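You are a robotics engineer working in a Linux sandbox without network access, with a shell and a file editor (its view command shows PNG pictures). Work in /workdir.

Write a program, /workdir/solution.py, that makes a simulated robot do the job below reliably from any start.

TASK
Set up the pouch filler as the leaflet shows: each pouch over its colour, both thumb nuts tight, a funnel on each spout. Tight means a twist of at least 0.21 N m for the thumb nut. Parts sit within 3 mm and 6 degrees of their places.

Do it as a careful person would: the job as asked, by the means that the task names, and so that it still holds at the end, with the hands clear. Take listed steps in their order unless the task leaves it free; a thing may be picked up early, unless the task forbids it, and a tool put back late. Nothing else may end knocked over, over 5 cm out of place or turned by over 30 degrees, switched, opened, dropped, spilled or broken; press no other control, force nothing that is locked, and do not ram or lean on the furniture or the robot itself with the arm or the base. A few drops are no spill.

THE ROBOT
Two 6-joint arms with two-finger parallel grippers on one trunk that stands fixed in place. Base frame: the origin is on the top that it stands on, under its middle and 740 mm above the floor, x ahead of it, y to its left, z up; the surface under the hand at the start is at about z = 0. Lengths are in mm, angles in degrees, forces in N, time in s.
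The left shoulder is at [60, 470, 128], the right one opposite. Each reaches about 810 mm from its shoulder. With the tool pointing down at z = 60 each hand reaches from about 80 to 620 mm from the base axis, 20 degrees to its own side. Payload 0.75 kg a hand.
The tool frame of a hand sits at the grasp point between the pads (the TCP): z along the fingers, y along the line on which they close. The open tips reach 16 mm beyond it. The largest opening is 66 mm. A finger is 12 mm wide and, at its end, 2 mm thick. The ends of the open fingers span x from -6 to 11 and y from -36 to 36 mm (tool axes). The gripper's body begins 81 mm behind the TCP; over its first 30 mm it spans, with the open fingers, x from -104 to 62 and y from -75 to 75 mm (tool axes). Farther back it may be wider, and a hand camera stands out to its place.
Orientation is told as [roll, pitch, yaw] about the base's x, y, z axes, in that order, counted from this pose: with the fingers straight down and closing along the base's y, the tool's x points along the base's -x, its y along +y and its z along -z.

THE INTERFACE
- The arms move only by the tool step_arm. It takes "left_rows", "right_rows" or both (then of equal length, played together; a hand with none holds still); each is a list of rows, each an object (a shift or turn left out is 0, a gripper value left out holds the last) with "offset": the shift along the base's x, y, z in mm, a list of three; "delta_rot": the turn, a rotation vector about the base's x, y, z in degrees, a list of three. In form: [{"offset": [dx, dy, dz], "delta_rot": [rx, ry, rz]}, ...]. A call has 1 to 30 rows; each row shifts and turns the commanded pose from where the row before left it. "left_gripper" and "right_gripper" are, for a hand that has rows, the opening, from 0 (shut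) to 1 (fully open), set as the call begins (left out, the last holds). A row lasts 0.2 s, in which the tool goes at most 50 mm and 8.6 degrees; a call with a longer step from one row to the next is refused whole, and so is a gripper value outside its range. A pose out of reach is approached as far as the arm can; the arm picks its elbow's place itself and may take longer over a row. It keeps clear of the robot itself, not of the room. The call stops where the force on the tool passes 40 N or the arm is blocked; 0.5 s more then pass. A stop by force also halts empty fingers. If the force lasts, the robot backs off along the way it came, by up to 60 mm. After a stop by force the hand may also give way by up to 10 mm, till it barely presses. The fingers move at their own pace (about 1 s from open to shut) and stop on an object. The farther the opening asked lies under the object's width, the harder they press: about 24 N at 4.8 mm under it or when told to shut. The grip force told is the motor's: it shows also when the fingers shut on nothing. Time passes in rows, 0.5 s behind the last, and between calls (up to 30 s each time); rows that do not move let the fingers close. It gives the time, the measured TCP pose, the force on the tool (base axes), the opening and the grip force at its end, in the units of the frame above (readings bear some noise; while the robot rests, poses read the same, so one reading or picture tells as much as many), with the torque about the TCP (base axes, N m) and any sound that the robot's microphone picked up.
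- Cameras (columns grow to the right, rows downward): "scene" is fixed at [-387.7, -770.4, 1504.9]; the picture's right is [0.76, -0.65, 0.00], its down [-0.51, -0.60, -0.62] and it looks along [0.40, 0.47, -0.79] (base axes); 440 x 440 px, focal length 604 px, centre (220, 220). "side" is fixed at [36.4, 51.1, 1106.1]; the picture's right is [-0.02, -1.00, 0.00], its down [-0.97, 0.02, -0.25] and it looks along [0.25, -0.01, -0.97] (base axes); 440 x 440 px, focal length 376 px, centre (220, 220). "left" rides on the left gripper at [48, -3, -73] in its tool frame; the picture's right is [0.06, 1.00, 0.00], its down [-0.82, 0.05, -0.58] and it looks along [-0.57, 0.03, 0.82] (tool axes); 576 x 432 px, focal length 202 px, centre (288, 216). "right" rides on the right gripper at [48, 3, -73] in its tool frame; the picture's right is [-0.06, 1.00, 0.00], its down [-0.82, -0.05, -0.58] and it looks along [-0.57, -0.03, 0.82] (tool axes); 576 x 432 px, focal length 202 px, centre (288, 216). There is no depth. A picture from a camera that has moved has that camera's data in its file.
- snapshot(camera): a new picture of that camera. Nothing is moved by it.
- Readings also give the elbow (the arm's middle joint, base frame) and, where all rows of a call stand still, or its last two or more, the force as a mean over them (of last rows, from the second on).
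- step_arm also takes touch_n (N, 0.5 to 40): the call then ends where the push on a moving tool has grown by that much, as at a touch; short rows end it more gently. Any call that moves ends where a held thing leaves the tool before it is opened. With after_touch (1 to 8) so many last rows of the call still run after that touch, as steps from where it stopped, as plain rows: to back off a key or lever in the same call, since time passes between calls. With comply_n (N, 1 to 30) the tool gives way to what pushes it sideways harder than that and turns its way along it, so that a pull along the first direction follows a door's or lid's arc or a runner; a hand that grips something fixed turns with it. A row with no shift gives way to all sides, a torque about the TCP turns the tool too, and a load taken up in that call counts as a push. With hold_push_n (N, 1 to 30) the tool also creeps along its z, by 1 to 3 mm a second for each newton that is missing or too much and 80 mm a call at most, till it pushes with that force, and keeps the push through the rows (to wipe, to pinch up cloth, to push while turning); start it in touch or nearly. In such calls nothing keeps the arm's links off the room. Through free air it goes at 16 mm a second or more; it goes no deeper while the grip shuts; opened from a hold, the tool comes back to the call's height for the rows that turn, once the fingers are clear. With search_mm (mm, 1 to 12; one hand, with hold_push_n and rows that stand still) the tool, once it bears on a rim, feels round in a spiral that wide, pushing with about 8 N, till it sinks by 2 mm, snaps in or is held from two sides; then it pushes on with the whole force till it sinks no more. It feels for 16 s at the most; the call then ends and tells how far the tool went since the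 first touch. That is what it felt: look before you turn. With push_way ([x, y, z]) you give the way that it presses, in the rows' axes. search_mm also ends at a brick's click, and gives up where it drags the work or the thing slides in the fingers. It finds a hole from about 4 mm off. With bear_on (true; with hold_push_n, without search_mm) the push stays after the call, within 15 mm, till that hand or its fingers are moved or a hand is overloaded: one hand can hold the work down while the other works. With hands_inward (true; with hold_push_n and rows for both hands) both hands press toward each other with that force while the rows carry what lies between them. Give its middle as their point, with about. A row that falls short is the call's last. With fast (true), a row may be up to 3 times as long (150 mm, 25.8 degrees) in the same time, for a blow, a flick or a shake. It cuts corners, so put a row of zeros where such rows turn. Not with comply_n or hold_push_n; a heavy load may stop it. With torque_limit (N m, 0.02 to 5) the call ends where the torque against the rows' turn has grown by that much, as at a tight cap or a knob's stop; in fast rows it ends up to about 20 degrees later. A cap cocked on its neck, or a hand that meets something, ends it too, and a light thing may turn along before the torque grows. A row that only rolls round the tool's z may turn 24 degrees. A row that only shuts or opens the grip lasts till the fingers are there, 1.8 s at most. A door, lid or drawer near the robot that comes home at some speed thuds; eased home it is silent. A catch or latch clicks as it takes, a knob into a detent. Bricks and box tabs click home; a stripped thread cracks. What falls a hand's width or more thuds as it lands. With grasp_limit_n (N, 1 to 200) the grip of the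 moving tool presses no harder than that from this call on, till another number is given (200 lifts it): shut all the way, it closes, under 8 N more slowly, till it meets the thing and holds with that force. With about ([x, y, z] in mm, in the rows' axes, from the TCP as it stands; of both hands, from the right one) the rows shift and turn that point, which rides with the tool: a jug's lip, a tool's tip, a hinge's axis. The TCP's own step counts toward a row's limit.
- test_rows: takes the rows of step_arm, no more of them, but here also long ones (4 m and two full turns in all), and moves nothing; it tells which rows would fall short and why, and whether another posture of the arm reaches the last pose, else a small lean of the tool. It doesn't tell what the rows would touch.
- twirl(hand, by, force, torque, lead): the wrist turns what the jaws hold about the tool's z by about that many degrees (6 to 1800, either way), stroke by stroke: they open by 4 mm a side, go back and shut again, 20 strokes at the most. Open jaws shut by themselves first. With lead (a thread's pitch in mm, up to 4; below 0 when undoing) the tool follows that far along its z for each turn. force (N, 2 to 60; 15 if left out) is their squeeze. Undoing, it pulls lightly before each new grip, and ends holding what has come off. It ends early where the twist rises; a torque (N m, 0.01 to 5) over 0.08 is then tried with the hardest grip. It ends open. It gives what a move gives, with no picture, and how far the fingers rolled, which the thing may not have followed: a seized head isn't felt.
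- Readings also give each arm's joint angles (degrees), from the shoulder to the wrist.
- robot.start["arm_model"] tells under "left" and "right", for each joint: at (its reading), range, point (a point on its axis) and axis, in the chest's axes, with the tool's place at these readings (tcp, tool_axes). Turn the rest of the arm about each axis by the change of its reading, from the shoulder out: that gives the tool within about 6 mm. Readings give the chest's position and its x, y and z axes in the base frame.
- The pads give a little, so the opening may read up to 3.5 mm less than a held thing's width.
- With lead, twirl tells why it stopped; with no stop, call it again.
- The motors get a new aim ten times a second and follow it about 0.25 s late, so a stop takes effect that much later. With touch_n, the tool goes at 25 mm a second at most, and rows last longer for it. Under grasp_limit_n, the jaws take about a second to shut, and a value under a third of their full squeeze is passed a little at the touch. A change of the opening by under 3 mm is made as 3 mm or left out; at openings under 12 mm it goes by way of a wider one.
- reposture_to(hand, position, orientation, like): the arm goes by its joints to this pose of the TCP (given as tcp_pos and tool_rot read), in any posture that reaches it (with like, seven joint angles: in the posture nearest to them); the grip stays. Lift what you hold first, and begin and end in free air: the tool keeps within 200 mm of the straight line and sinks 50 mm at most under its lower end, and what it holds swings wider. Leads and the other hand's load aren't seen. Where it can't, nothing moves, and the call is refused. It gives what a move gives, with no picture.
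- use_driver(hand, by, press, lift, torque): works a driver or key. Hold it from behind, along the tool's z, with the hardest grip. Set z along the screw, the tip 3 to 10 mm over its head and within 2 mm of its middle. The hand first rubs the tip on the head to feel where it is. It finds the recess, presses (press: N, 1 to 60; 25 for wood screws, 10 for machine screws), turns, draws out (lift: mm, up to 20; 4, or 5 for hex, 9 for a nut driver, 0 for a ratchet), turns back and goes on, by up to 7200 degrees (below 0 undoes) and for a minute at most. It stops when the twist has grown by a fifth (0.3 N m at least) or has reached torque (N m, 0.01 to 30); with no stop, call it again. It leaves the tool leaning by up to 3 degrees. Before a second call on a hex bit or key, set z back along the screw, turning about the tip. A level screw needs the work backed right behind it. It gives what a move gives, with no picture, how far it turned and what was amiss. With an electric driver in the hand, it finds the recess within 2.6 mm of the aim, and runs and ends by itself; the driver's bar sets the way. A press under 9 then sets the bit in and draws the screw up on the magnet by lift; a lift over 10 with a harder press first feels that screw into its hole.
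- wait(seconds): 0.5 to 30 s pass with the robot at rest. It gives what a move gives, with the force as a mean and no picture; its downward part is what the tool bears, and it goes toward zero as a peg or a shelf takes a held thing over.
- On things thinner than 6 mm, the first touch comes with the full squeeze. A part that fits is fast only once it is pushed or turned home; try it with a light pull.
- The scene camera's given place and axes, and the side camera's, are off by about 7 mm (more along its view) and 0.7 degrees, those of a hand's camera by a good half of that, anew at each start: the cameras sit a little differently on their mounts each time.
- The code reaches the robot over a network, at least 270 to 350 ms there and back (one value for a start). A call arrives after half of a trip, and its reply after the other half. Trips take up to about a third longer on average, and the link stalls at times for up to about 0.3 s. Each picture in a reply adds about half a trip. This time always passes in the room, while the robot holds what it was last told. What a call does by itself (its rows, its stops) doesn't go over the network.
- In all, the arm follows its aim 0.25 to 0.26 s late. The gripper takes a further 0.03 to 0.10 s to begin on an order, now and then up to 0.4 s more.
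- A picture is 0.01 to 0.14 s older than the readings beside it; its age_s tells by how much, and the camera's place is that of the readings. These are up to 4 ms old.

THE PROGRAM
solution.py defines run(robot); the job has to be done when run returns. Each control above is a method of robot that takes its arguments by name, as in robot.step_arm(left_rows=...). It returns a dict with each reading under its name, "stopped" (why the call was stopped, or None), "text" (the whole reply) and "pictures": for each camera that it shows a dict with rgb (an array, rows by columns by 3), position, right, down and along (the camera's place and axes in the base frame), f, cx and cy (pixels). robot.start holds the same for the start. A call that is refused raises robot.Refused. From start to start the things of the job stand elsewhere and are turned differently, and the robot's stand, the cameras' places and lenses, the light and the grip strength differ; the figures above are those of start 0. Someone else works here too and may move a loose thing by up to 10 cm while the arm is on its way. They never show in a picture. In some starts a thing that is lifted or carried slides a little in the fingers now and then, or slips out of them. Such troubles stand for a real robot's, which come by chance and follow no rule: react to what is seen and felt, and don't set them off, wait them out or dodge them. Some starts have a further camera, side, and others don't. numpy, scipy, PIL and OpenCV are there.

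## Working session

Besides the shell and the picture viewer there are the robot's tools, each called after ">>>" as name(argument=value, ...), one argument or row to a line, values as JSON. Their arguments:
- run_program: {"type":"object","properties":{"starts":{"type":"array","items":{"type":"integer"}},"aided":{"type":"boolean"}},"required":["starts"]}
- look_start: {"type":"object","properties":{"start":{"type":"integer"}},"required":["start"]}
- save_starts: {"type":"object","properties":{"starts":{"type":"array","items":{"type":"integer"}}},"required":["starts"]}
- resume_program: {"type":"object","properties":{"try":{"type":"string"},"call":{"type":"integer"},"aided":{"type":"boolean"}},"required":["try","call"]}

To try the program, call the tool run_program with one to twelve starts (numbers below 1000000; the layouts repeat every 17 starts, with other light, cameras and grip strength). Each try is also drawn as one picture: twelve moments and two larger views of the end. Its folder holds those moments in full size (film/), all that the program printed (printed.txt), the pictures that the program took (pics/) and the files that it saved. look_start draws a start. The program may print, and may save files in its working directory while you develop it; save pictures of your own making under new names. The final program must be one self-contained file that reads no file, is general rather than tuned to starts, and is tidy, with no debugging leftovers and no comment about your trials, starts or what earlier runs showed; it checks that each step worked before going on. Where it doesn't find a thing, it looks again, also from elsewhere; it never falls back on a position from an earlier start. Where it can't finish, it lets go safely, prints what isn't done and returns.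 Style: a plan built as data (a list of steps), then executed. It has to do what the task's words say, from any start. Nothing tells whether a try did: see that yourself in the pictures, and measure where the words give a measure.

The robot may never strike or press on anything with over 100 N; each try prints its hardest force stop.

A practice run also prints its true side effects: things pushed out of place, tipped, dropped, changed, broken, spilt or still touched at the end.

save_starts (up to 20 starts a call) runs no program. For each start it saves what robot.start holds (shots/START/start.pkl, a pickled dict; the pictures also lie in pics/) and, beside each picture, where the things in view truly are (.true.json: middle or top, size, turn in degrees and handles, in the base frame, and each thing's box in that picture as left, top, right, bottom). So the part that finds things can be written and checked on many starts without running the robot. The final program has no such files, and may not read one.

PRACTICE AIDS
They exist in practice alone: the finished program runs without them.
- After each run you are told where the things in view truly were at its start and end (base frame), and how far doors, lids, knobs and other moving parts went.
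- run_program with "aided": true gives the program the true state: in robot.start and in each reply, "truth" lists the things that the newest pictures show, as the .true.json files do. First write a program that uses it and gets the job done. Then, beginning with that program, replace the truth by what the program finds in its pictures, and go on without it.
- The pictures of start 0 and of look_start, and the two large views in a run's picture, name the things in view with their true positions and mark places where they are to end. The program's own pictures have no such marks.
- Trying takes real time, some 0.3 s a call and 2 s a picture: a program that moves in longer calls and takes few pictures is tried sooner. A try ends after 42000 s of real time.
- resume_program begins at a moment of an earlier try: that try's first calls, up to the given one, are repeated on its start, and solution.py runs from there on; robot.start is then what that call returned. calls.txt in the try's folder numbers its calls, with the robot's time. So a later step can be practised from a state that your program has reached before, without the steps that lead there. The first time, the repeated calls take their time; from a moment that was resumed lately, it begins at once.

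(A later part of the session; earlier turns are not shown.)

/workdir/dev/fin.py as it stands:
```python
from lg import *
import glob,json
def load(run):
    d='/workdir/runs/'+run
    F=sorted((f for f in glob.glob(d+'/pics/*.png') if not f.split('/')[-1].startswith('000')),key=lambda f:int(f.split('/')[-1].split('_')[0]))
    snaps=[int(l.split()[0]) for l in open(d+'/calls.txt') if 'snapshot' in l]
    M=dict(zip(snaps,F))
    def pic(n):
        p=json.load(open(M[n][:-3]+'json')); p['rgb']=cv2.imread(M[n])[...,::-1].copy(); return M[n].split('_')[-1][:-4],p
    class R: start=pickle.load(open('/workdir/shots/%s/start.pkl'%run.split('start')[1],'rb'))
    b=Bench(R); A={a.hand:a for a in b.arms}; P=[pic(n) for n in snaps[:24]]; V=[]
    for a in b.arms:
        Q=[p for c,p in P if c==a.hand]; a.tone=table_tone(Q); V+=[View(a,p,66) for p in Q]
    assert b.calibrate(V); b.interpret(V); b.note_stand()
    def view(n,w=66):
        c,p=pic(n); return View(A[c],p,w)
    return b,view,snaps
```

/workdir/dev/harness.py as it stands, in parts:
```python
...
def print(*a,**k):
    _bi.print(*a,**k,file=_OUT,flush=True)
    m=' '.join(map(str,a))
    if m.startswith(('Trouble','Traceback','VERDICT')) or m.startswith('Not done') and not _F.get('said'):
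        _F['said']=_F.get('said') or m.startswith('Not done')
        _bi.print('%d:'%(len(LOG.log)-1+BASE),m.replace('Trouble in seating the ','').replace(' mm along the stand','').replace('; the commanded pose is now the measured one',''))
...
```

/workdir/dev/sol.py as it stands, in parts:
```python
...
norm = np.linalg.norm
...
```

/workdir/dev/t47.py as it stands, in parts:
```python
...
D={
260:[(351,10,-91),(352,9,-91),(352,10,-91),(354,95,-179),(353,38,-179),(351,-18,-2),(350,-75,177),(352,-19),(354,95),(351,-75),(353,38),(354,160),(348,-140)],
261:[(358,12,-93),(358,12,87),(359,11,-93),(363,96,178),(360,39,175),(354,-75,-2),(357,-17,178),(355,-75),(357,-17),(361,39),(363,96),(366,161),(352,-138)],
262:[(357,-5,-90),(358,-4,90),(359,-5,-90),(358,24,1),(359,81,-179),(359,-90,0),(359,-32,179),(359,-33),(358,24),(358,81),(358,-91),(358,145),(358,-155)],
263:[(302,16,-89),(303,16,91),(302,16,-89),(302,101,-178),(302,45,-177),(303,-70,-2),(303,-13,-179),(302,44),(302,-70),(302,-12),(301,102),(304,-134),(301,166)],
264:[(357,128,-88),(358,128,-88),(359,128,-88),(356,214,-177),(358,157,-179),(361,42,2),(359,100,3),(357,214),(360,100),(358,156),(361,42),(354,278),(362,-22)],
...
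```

View /workdir/runs/044_start262/film.png

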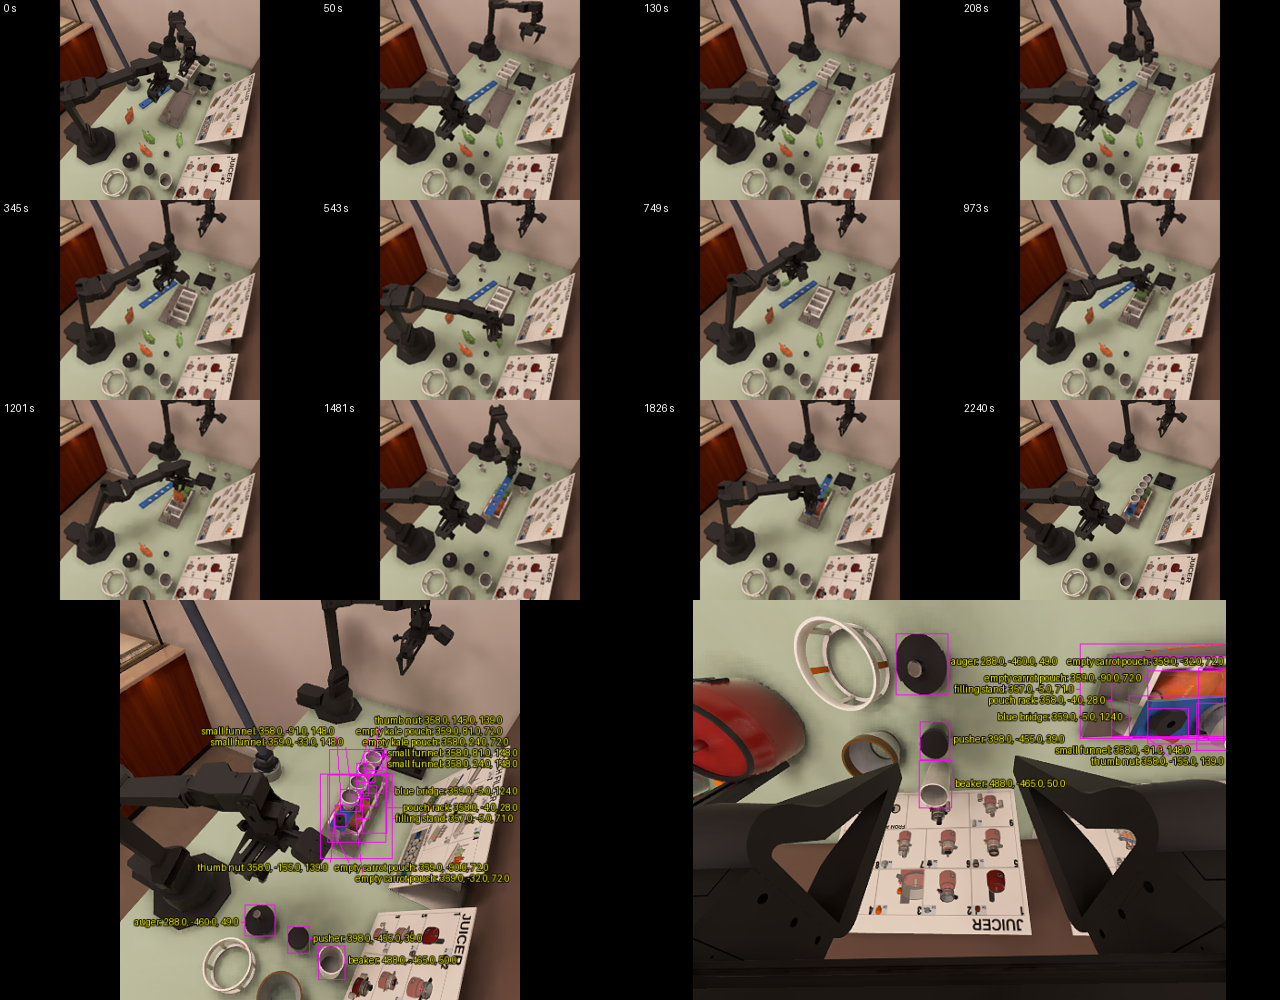

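View /workdir/runs/044_start264/film.png

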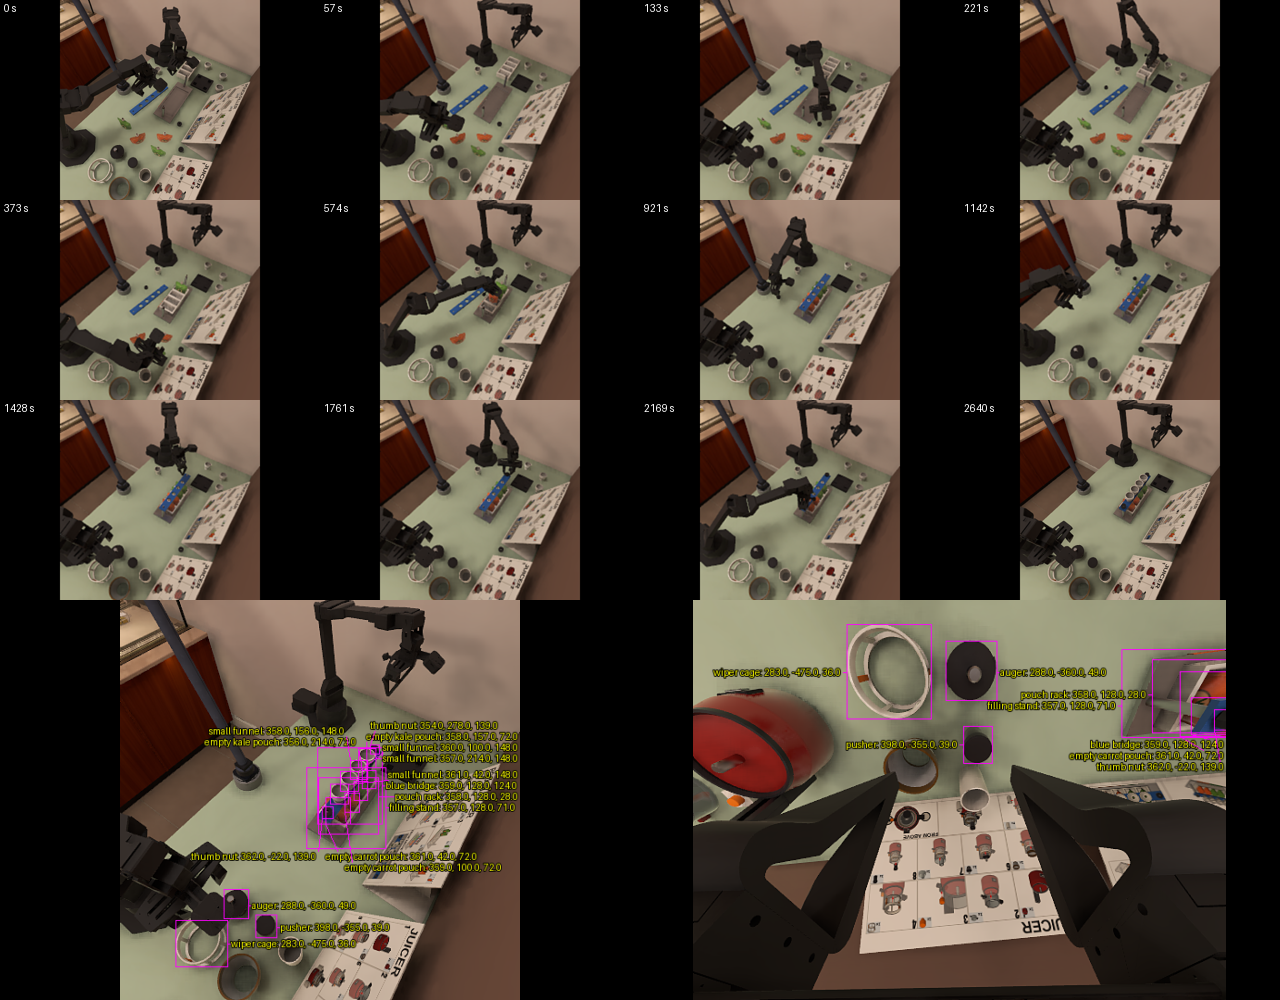

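```bash
cd /workdir/dev; cat >> t47.py <<'E'
print('against the line of the two posts (the nuts), and funnel against its spout')
for s,T in D.items():
    a,b=sorted(np.array(T[-2:],float),key=lambda p:p[1]); mid=(a+b)/2; u=(b-a)/np.linalg.norm(b-a)
    e=[min(np.linalg.norm(np.array(t[:2])-mid-x*u) for x in ([0] if i<2 else S)) for i,t in enumerate(T[1:11])]
    f=[min(np.hypot(t[0]-p[0],t[1]-p[1]) for p in T[3:7]) for t in T[7:11]]
    print(s,'posts mid - stand',mid-T[0][:2],'worst %.1f'%max(e),'funnel-spout %.1f'%max(f))
E
python3 t47.py | tail -13; cat t34.py; python3 - <<'E'
import itertools
L=[l.split() for l in open('/workdir/runs/044_start264/calls.txt')]
snaps=[(int(l[0]),float(l[1])) for l in L if 'snapshot' in l]
# runs of snapshots two calls apart = surveys
g=[];cur=[snaps[0]]
for a,b in zip(snaps,snaps[1:]):
    if b[0]-a[0]<=4: cur.append(b)
    else: g.append(cur);cur=[b]
g.append(cur)
for c in g: print(len(c),c[0],c[-1], end=' | ')
E
```

```text
against the line of the two posts (the nuts), and funnel against its spout
260 posts mid - stand [0. 0.] worst 1.8 funnel-spout 1.4
261 posts mid - stand [ 1.  -0.5] worst 1.5 funnel-spout 1.0
262 posts mid - stand [1. 0.] worst 1.8 funnel-spout 1.4
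263 posts mid - stand [0.5 0. ] worst 1.4 funnel-spout 1.4
264 posts mid - stand [1. 0.] worst 1.4 funnel-spout 1.0
265 posts mid - stand [0.5 0. ] worst 1.6 funnel-spout 1.4
266 posts mid - stand [ 1.  -0.5] worst 1.1 funnel-spout 1.4
267 posts mid - stand [1. 0.] worst 1.1 funnel-spout 1.4
268 posts mid - stand [0.5 0. ] worst 1.5 funnel-spout 1.4
269 posts mid - stand [0.5 0. ] worst 1.9 funnel-spout 1.4
270 posts mid - stand [0.5 0. ] worst 1.6 funnel-spout 1.4
271 posts mid - stand [1. 0.] worst 1.4 funnel-spout 1.0
from fin import *
run=sys.argv[1]; d='/workdir/runs/'+run
F=sorted((f for f in glob.glob(d+'/pics/*.png') if not f.split('/')[-1].startswith('000')),key=lambda f:int(f.split('/')[-1].split('_')[0]))
S=[(int(l.split()[0]),float(l.split()[1])) for l in open(d+'/calls.txt') if 'snapshot' in l]
a,b=float(sys.argv[2]),float(sys.argv[3]); prev=0; ims=[]
for (n,t),f in zip(S,F):
    if a<=t<=b:
        p=json.load(open(f[:-3]+'json')); 
        if p['position'][2]<float(sys.argv[4]):
            print(n,t,f.split('/')[-1],np.round(p['position']),np.round(p['along'],2))
            im=cv2.resize(cv2.imread(f),(384,288)); cv2.putText(im,'%d %.0fs'%(n,t),(5,20),0,0.6,(0,255,255),2); ims.append(im)
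ims=ims[:16]; ims+=[ims[0]*0]*(-len(ims)%4)
cv2.imwrite('/workdir/v/m.png',np.vstack([np.hstack(ims[i:i+4]) for i in range(0,len(ims),4)]))
24 (6, 10.6) (53, 96.8) | 3 (59, 135.0) (65, 143.5) | 1 (76, 161.4) (76, 161.4) | 1 (81, 183.2) (81, 183.2) | 1 (91, 199.8) (91, 199.8) | 3 (97, 215.9) (101, 221.6) | 1 (108, 232.7) (108, 232.7) | 2 (115, 266.6) (117, 269.8) | 1 (128, 287.0) (128, 287.0) | 3 (134, 298.9) (140, 307.5) | 1 (148, 320.6) (148, 320.6) | 2 (153, 339.4) (155, 342.3) | 1 (168, 360.4) (168, 360.4) | 3 (173, 373.2) (179, 381.2) | 1 (186, 393.9) (186, 393.9) | 2 (192, 426.7) (195, 431.1) | 1 (211, 455.5) (211, 455.5) | 3 (217, 470.0) (222, 476.7) | 3 (230, 491.1) (235, 497.1) | 1 (249, 517.0) (249, 517.0) | 3 (254, 530.4) (260, 538.2) | 3 (267, 551.0) (274, 563.8) | 1 (291, 587.6) (291, 587.6) | 3 (296, 598.0) (302, 605.9) | 1 (309, 618.0) (309, 618.0) | 2 (315, 632.6) (318, 636.6) | 1 (331, 655.3) (331, 655.3) | 3 (337, 669.8) (341, 675.4) | 1 (350, 689.4) (350, 689.4) | 2 (356, 699.4) (358, 701.9) | 1 (372, 722.4) (372, 722.4) | 1 (377, 732.9) (377, 732.9) | 29 (384, 746.1) (443, 860.4) | 5 (449, 877.5) (459, 898.6) | 3 (464, 920.8) (470, 928.5) | 1 (479, 943.1) (479, 943.1) | 2 (485, 955.1) (487, 957.8) | 1 (501, 978.3) (501, 978.3) | 3 (506, 985.5) (511, 992.2) | 26 (547, 1059.7) (598, 1162.5) | 5 (603, 1177.4) (611, 1194.4) | 3 (616, 1217.5) (621, 1223.9) | 1 (628, 1235.3) (628, 1235.3) | 2 (635, 1248.3) (637, 1251.0) | 2 (654, 1289.6) (656, 1292.5) | 2 (671, 1329.4) (673, 1332.3) | 1 (696, 1382.8) (696, 1382.8) | 1 (706, 1398.8) (706, 1398.8) | 29 (712, 1411.3) (770, 1534.8) | 3 (775, 1556.2) (780, 1562.8) | 1 (787, 1574.2) (787, 1574.2) | 1 (793, 1590.7) (793, 1590.7) | 1 (803, 1606.8) (803, 1606.8) | 3 (808, 1615.4) (813, 1621.8) | 1 (820, 1632.7) (820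, 1632.7) | 2 (825, 1643.7) (827, 1646.4) | 1 (841, 1666.1) (841, 1666.1) | 3 (846, 1674.2) (852, 1682.2) | 1 (919, 1841.9) (919, 1841.9) | 3 (925, 1857.9) (930, 1864.2) | 35 (940, 1884.4) (1014, 2044.4) | 1 (1021, 2056.0) (1021, 2056.0) | 2 (1026, 2066.2) (1029, 2070.1) | 4 (1044, 2093.2) (1054, 2106.0) | 1 (1124, 2271.2) (1124, 2271.2) | 3 (1129, 2286.7) (1134, 2293.0) | 1 (1142, 2305.3) (1142, 2305.3) | 2 (1148, 2322.7) (1151, 2327.2) | 1 (1165, 2347.8) (1165, 2347.8) | 3 (1170, 2360.4) (1175, 2367.0) | 1 (1185, 2382.3) (1185, 2382.3) | 2 (1191, 2401.4) (1193, 2404.5) | 1 (1205, 2421.8) (1205, 2421.8) | 3 (1211, 2434.9) (1216, 2441.5) | 1 (1223, 2452.9) (1223, 2452.9) | 2 (1228, 2465.3) (1230, 2468.4) | 1 (1242, 2486.1) (1242, 2486.1) | 3 (1247, 2495.9) (1253, 2503.7) | 1 (1261, 2515.8) (1261, 2515.8) | 2 (1267, 2528.8) (1270, 2533.2) | 1 (1283, 2552.9) (1283, 2552.9) | 4 (1288, 2565.7) (1300, 2583.7) | 2 (1305, 2599.4) (1308, 2606.6) | 3 (1313, 2615.0) (1319, 2627.9) | 
```

```bash
cd /workdir/dev; python3 - <<'E'
import glob,cv2,numpy as np
d='/workdir/runs/044_start264'
F=sorted((f for f in glob.glob(d+'/pics/*.png') if not f.split('/')[-1].startswith('000')),key=lambda f:int(f.split('/')[-1].split('_')[0]))
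S=[(int(l.split()[0]),float(l.split()[1])) for l in open(d+'/calls.txt') if 'snapshot' in l]
M=dict(zip([n for n,t in S],F)); ims=[]
for n in (470,479,485,487,501,506,511,616,621,628,637,656,673,696,841,919):
    im=cv2.resize(cv2.imread(M[n])[100:432,110:466],(356,332)); cv2.putText(im,str(n),(5,20),0,0.6,(0,255,255),2); ims.append(im)
cv2.imwrite('/workdir/v/m264.png',np.vstack([np.hstack(ims[i:i+4]) for i in range(0,16,4)]))
E
sed -n 511,547p ../runs/044_start264/calls.txt | tr '\n' ';' | cut -c1-1100
```

```text
511 992.2 s snapshot;512 993.7 s step_arm;513 995.0 s step_arm;514 996.3 s step_arm;515 997.8 s step_arm;516 1000.2 s step_arm;517 1002.1 s step_arm;518 1003.6 s step_arm;519 1010.4 s step_arm;520 1011.7 s step_arm;521 1013.6 s step_arm;522 1016.9 s step_arm;523 1018.6 s step_arm;524 1020.0 s step_arm;525 1025.1 s step_arm;526 1026.2 s reposture_to;527 1027.2 s step_arm;528 1028.3 s step_arm;529 1029.4 s step_arm;530 1030.4 s step_arm;531 1031.5 s step_arm;532 1032.6 s step_arm;533 1033.7 s step_arm;534 1034.7 s step_arm;535 1035.8 s step_arm;536 1037.1 s step_arm;537 1038.7 s step_arm;538 1041.3 s step_arm;539 1043.4 s step_arm;540 1044.8 s step_arm;541 1046.1 s step_arm;542 1047.8 s step_arm;543 1049.7 s step_arm;544 1051.5 s step_arm;545 1053.8 s step_arm;546 1059.3 s step_arm;547 1059.7 s snapshot;
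```

View /workdir/v/m264.png

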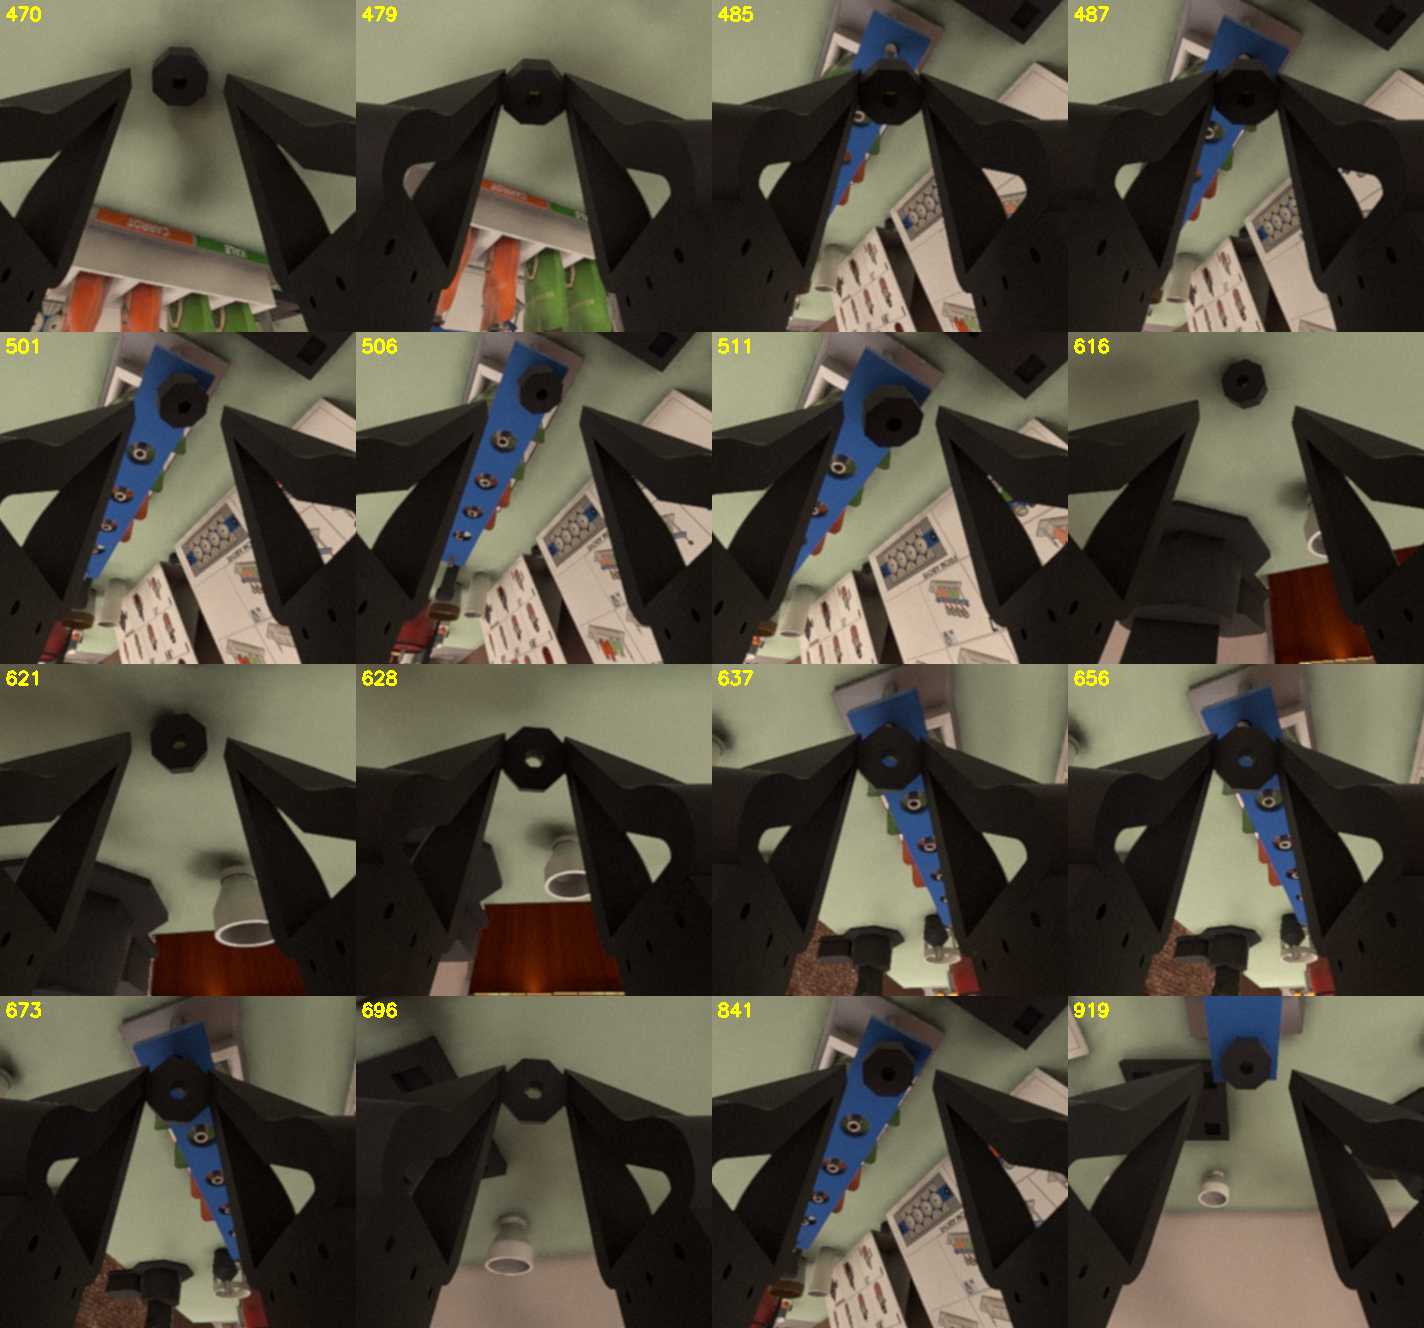

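```bash
cd /workdir/dev; grep -n -A4 "^NUT" src/b_shapes.py; sed -n 1,120p src/b_shapes.py | grep -n -B1 -A22 "def resting\|rests" | head -70; python3 - <<'E'
import glob,cv2,numpy as np,json
def pics(run):
    d='/workdir/runs/'+run
    F=sorted((f for f in glob.glob(d+'/pics/*.png') if not f.split('/')[-1].startswith('000')),key=lambda f:int(f.split('/')[-1].split('_')[0]))
    S=[int(l.split()[0]) for l in open(d+'/calls.txt') if 'snapshot' in l]
    return dict(zip(S,F))
M=pics('044_start264'); ims=[]
for n in (470,479,511,621,628,696,706,780,787,793,803,813,820,841,852,919):
    im=cv2.imread(M[n])[120:260,218:358]; im=(255*(im/255.)**0.5).astype(np.uint8)
    im=cv2.resize(im,(340,340),interpolation=cv2.INTER_CUBIC); cv2.putText(im,str(n),(5,20),0,0.6,(0,255,255),2); ims.append(im)
    p=json.load(open(M[n][:-3]+'json')); print(n,M[n].split('_')[-1],np.round(p['position']),np.round(p['along'],2))
cv2.imwrite('/workdir/v/m264b.png',np.vstack([np.hstack(ims[i:i+4]) for i in range(0,16,4)]))
E
```

```text
137:NUT = Shape(("dark", KNOB), ("brass", lathe((9, 0), (9, 6), sides=8)), period=45,
138-            trusted=lambda x, y, z: (np.hypot(x, y) > 12) | (z < 1),
139-            rests=(np.eye(4), lying(spin(Y, 90) @ spin(Z, 22.5), KNOB), lying(spin(Y, 180), KNOB)))
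140-FUNNEL_PIECES = [lathe((26.3, 56.3), (26.3, 40), (13.5, 18)), lathe((15.8, 9.5), (15.8, 17)),
141-                 lathe((10.5, 0), (10.5, 18))]
45-    Only those edges of the pieces that `trusted` picks are looked for in pictures; the real
46:    outline is within rough of them. rests are the poses in which it may lie about. Turned
47-    by period about z, it looks the same.
48-    """
49-
50:    def __init__(self, *pieces, holes=(), trusted=None, rests=(np.eye(4),), period=180, rough=1.0):
51:        self.colour, self.rests = pieces[0][0].replace("white", "pale"), rests
52-        self.period, self.rough = period, rough
53-        hulls = [ConvexHull(corners) for _, corners in pieces]
54-        planes = [np.unique(hull.equations.round(5), axis=0) for hull in hulls]
55-        self.planes = np.concatenate(planes)
56-        self.firsts = np.cumsum([0] + [len(p) for p in planes[:-1]])
57-        self.piece_colours = np.array([colour for colour, _ in pieces])
58-        self.pieces = [corners for _, corners in pieces]
59-        self.corners = np.concatenate(self.pieces)
60-        self.feet = self.corners[self.corners[:, Z] < 1]
61-        self.middle = (self.corners.min(0) + self.corners.max(0)) / 2
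62-        self.centre = (self.pieces[0].min(0) + self.pieces[0].max(0)) / 2
63-        self.radius = norm(self.corners - self.middle, axis=1).max()
64-        self.long = self.radius > 100
65-        samples = [edge_samples(hull) for hull in hulls]
66-        skin = np.concatenate([self.corners] + [s[:, 0] for s in samples])
67-        self.skin = skin[np.unique(skin // 14, axis=0, return_index=True)[1]]
68-        if trusted:
69-            samples = [s[trusted(*s[:, 0].T)] for s in samples]
70-        self.samples = np.concatenate(samples + list(holes))
71-        counts = [len(s) for s in samples] + [len(h) for h in holes]
72-        self.colours = np.repeat(list(self.piece_colours) + [self.colour] * len(holes), counts)
73-        self.in_hole = np.repeat([False] * len(samples) + [True] * len(holes), counts)
--
96-def lying(turn, corners):
97:    """The pose in which a shape, turned like this, rests on the table."""
98-    return shift(z=-carry(turn, corners)[:, 2].min()) @ turn
99-
100-
101-def pouch_shape(colour):
102-    along = np.sin(np.linspace(0, 2 * np.pi, 16, endpoint=False))
103-    along = np.arcsin(along) / (np.pi / 2)
104-    across = np.where(abs(np.arange(16) - 8) < 4, -1, 1) * (1 - along**2)
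105-    sections = ((0, 37.8, 15), (25, 40.6, 18.7), (55, 43.4, 13.5), (80, 44.9, 4.9), (98, 43, 1.3))
106-    body = np.concatenate([np.c_[half_width * along, half_depth * across, np.full(16, z)]
107-                           for z, half_width, half_depth in sections])
108-    body = carry(spin(Z, -0.8), body)
109-    return Shape((colour, body), ("pale", lathe((7.9, 101.6), (7.9, 106.4), sides=16)),
110-                 ("pale", lathe((4.55, 106.4), (4.55, 118.1), sides=16)),
111:                 rests=(np.eye(4), lying(spin(X, 98), body)), rough=2.2)
112-
113-
114-def finger_shape(sign):
115-    """A finger in the tool frame, with its gripping face at y = 0."""
116-    blade = np.array([(9, 0.3, 16.7), (-1.3, 0, 15.9), (-1.3, 2, 15.9), (-27.6, 7.3, -57),
117-                      (9.4, 38, -37), (-22, 30, -57)])
118-    pieces = blade, block(50, 66, -68, -41, y=41), np.r_[blade[[0, 3, 4]], [(22, 8, -46)]]
119-    return Shape(*[("dark", piece * (1, sign, 1)) for piece in pieces],
120-                 trusted=lambda x, y, z: (z > -25) & (abs(y) < 14))
470 left.png [ 85. -25. 112.] [ 0.51  0.26 -0.82]
479 left.png [ 86. -26. 153.] [ 0.51  0.26 -0.82]
511 left.png [331. 315. 241.] [ 0.33 -0.5  -0.8 ]
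621 left.png [298. 292. 114.] [-0.53  0.11 -0.84]
628 left.png [300. 299. 154.] [-0.54  0.03 -0.84]
696 left.png [302. 308. 137.] [ 0.22  0.54 -0.81]
706 left.png [300. 312. 124.] [ 0.21  0.54 -0.81]
780 left.png [296. 311. 111.] [ 0.26  0.58 -0.77]
787 left.png [297. 311. 151.] [ 0.26  0.58 -0.77]
793 left.png [203. 211. 142.] [ 0.07  0.02 -1.  ]
803 left.png [201. 210. 129.] [ 0.07  0.01 -1.  ]
813 left.png [262. 241. 109.] [-0.52 -0.2  -0.83]
820 left.png [262. 244. 150.] [-0.52 -0.21 -0.83]
841 left.png [329. 318. 256.] [ 0.3  -0.52 -0.8 ]
852 left.png [366. 320. 240.] [-0.14 -0.56 -0.81]
919 left.png [350. 226. 257.] [ 0.04  0.56 -0.83]
```

View /workdir/v/m264b.png

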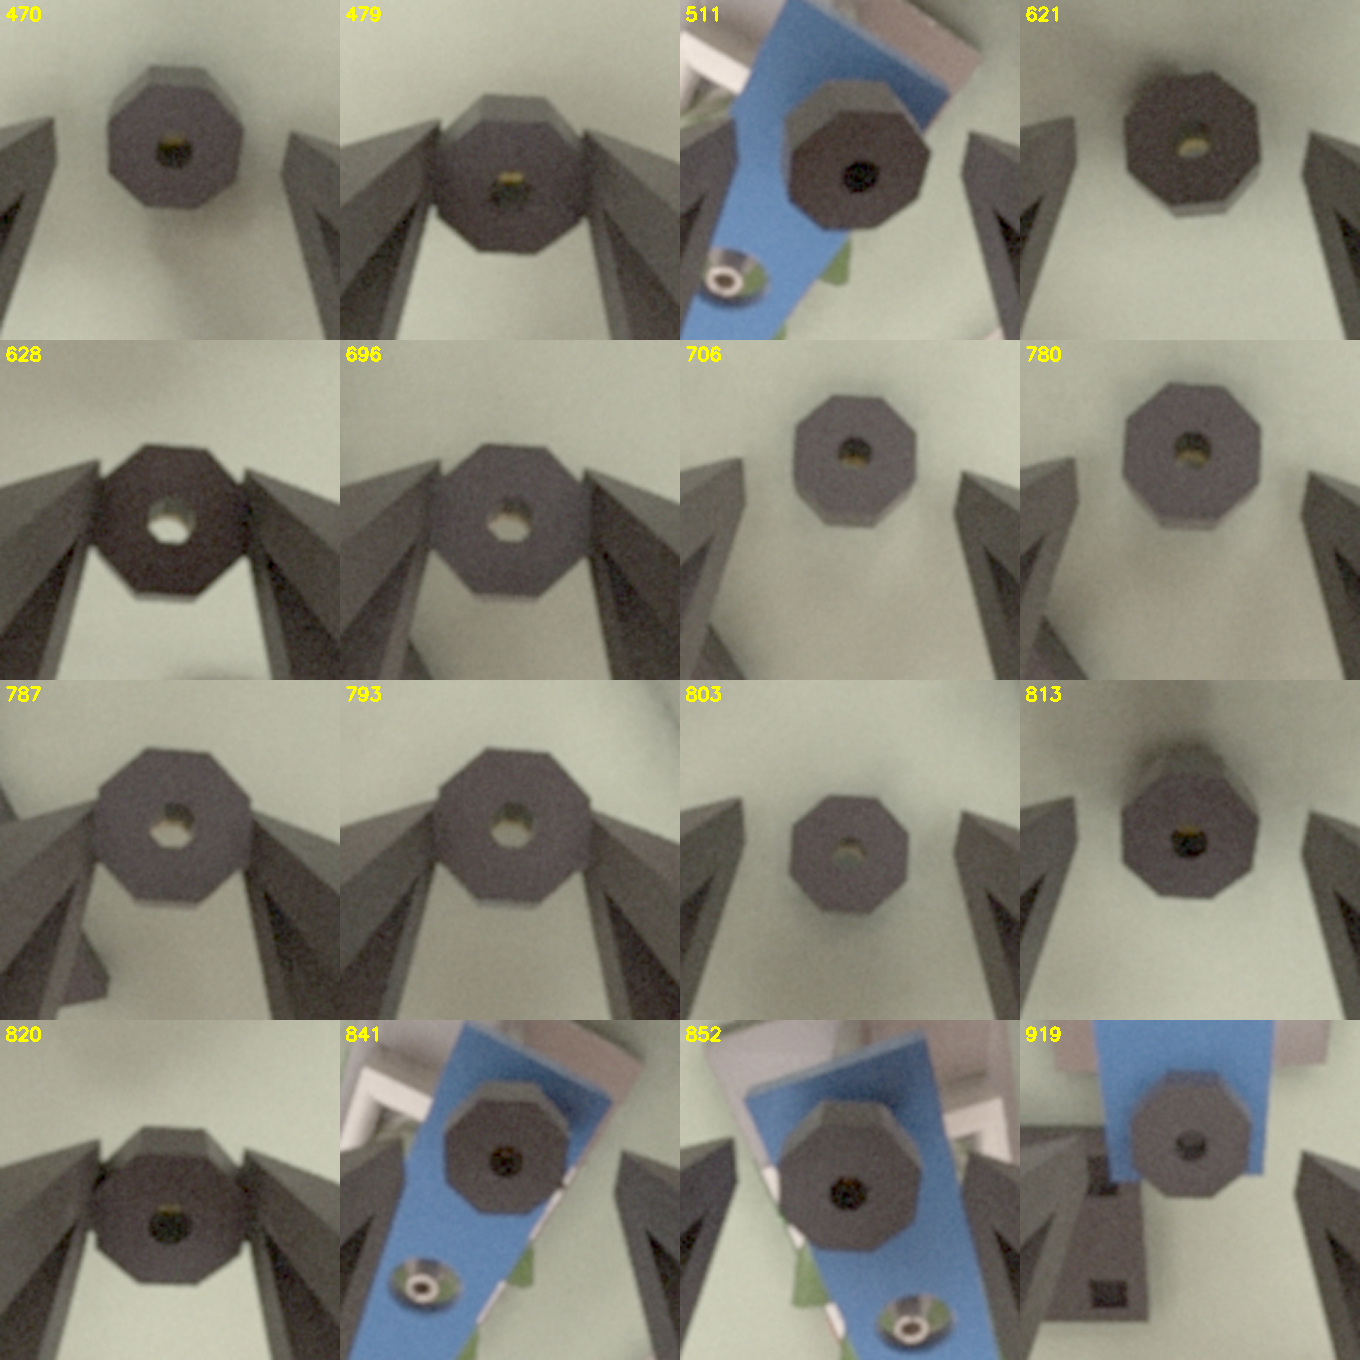

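```bash
cd /workdir/dev; python3 - <<'E'
import glob,cv2,numpy as np,json
def pics(run):
    d='/workdir/runs/'+run
    F=sorted((f for f in glob.glob(d+'/pics/*.png') if not f.split('/')[-1].startswith('000')),key=lambda f:int(f.split('/')[-1].split('_')[0]))
    S=[int(l.split()[0]) for l in open(d+'/calls.txt') if 'snapshot' in l]
    return dict(zip(S,F))
ims=[]
for s in (261,262,266):
    M=pics('044_start%d'%s); S=list(M); g=[[S[0]]]
    for a,b in zip(S,S[1:]):
        if b-a<=4: g[-1].append(b)
        else: g.append([b])
    for c in g[1:]:
        if len(c)>=20:
            low=[n for n in S if n<=c[0]+6 and json.load(open(M[n][:-3]+'json'))['position'][2]<300]
            print(s,'survey',c[0],c[-1],'before',low[-4:])
            for n in low[-4:]:
                im=cv2.resize(cv2.imread(M[n]),(340,255)); cv2.putText(im,'%d:%d'%(s,n),(5,20),0,0.6,(0,255,255),2); ims.append(im)
cv2.imwrite('/workdir/v/m3.png',np.vstack([np.hstack(ims[i:i+4]) for i in range(0,len(ims),4)]))
E
```

```text
261 survey 456 524 before [423, 429, 431, 448]
262 survey 119 195 before [94, 96, 99, 106]
262 survey 251 309 before [225, 230, 233, 236]
266 survey 133 211 before [113, 115, 123, 133]
266 survey 246 324 before [218, 227, 236, 246]
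```

View /workdir/v/m3.png

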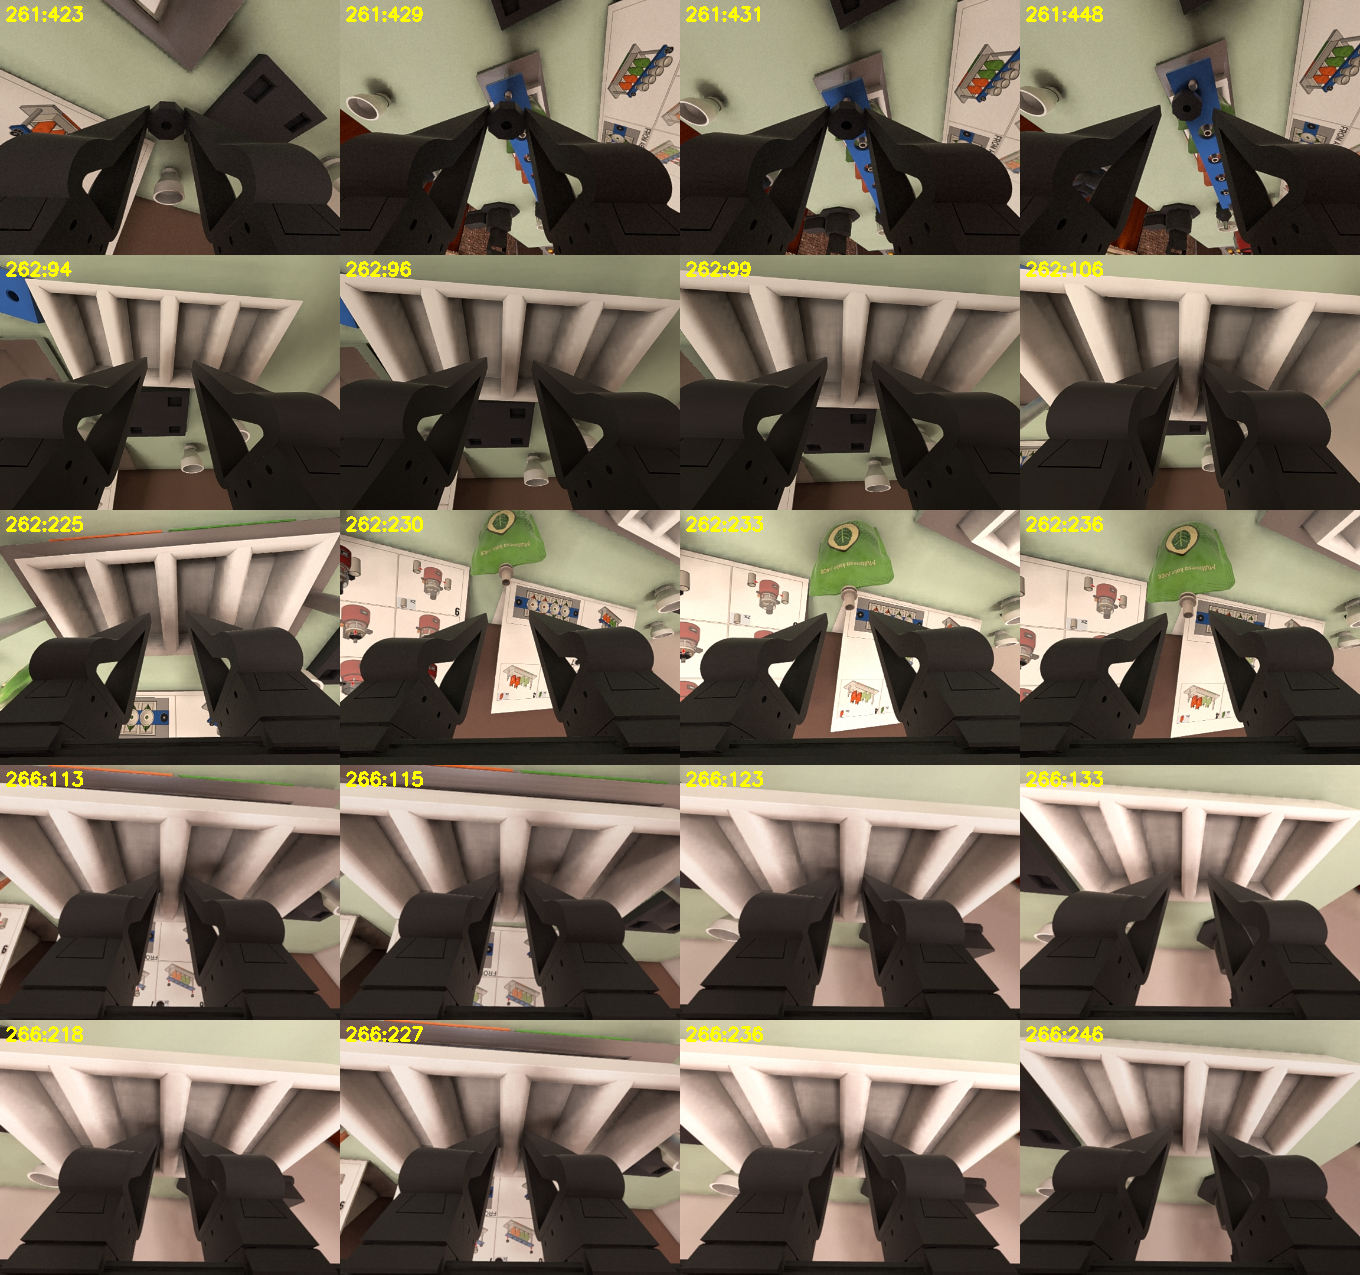

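```bash
cd /workdir; rm -rf src_028_backup src_034_backup src_044_backup solution_029_final.py solution_034_final.py solution_044_final.py; for s in $(seq 260 271); do cmp solution.py runs/044_start$s/solution.py || echo DIFF $s; done; echo compared; grep -l "Not done" runs/044_start*/printed.txt; ls
```

```text
compared
dev
pics
runs
shots
solution.py
start0
tools_list.py
v
```

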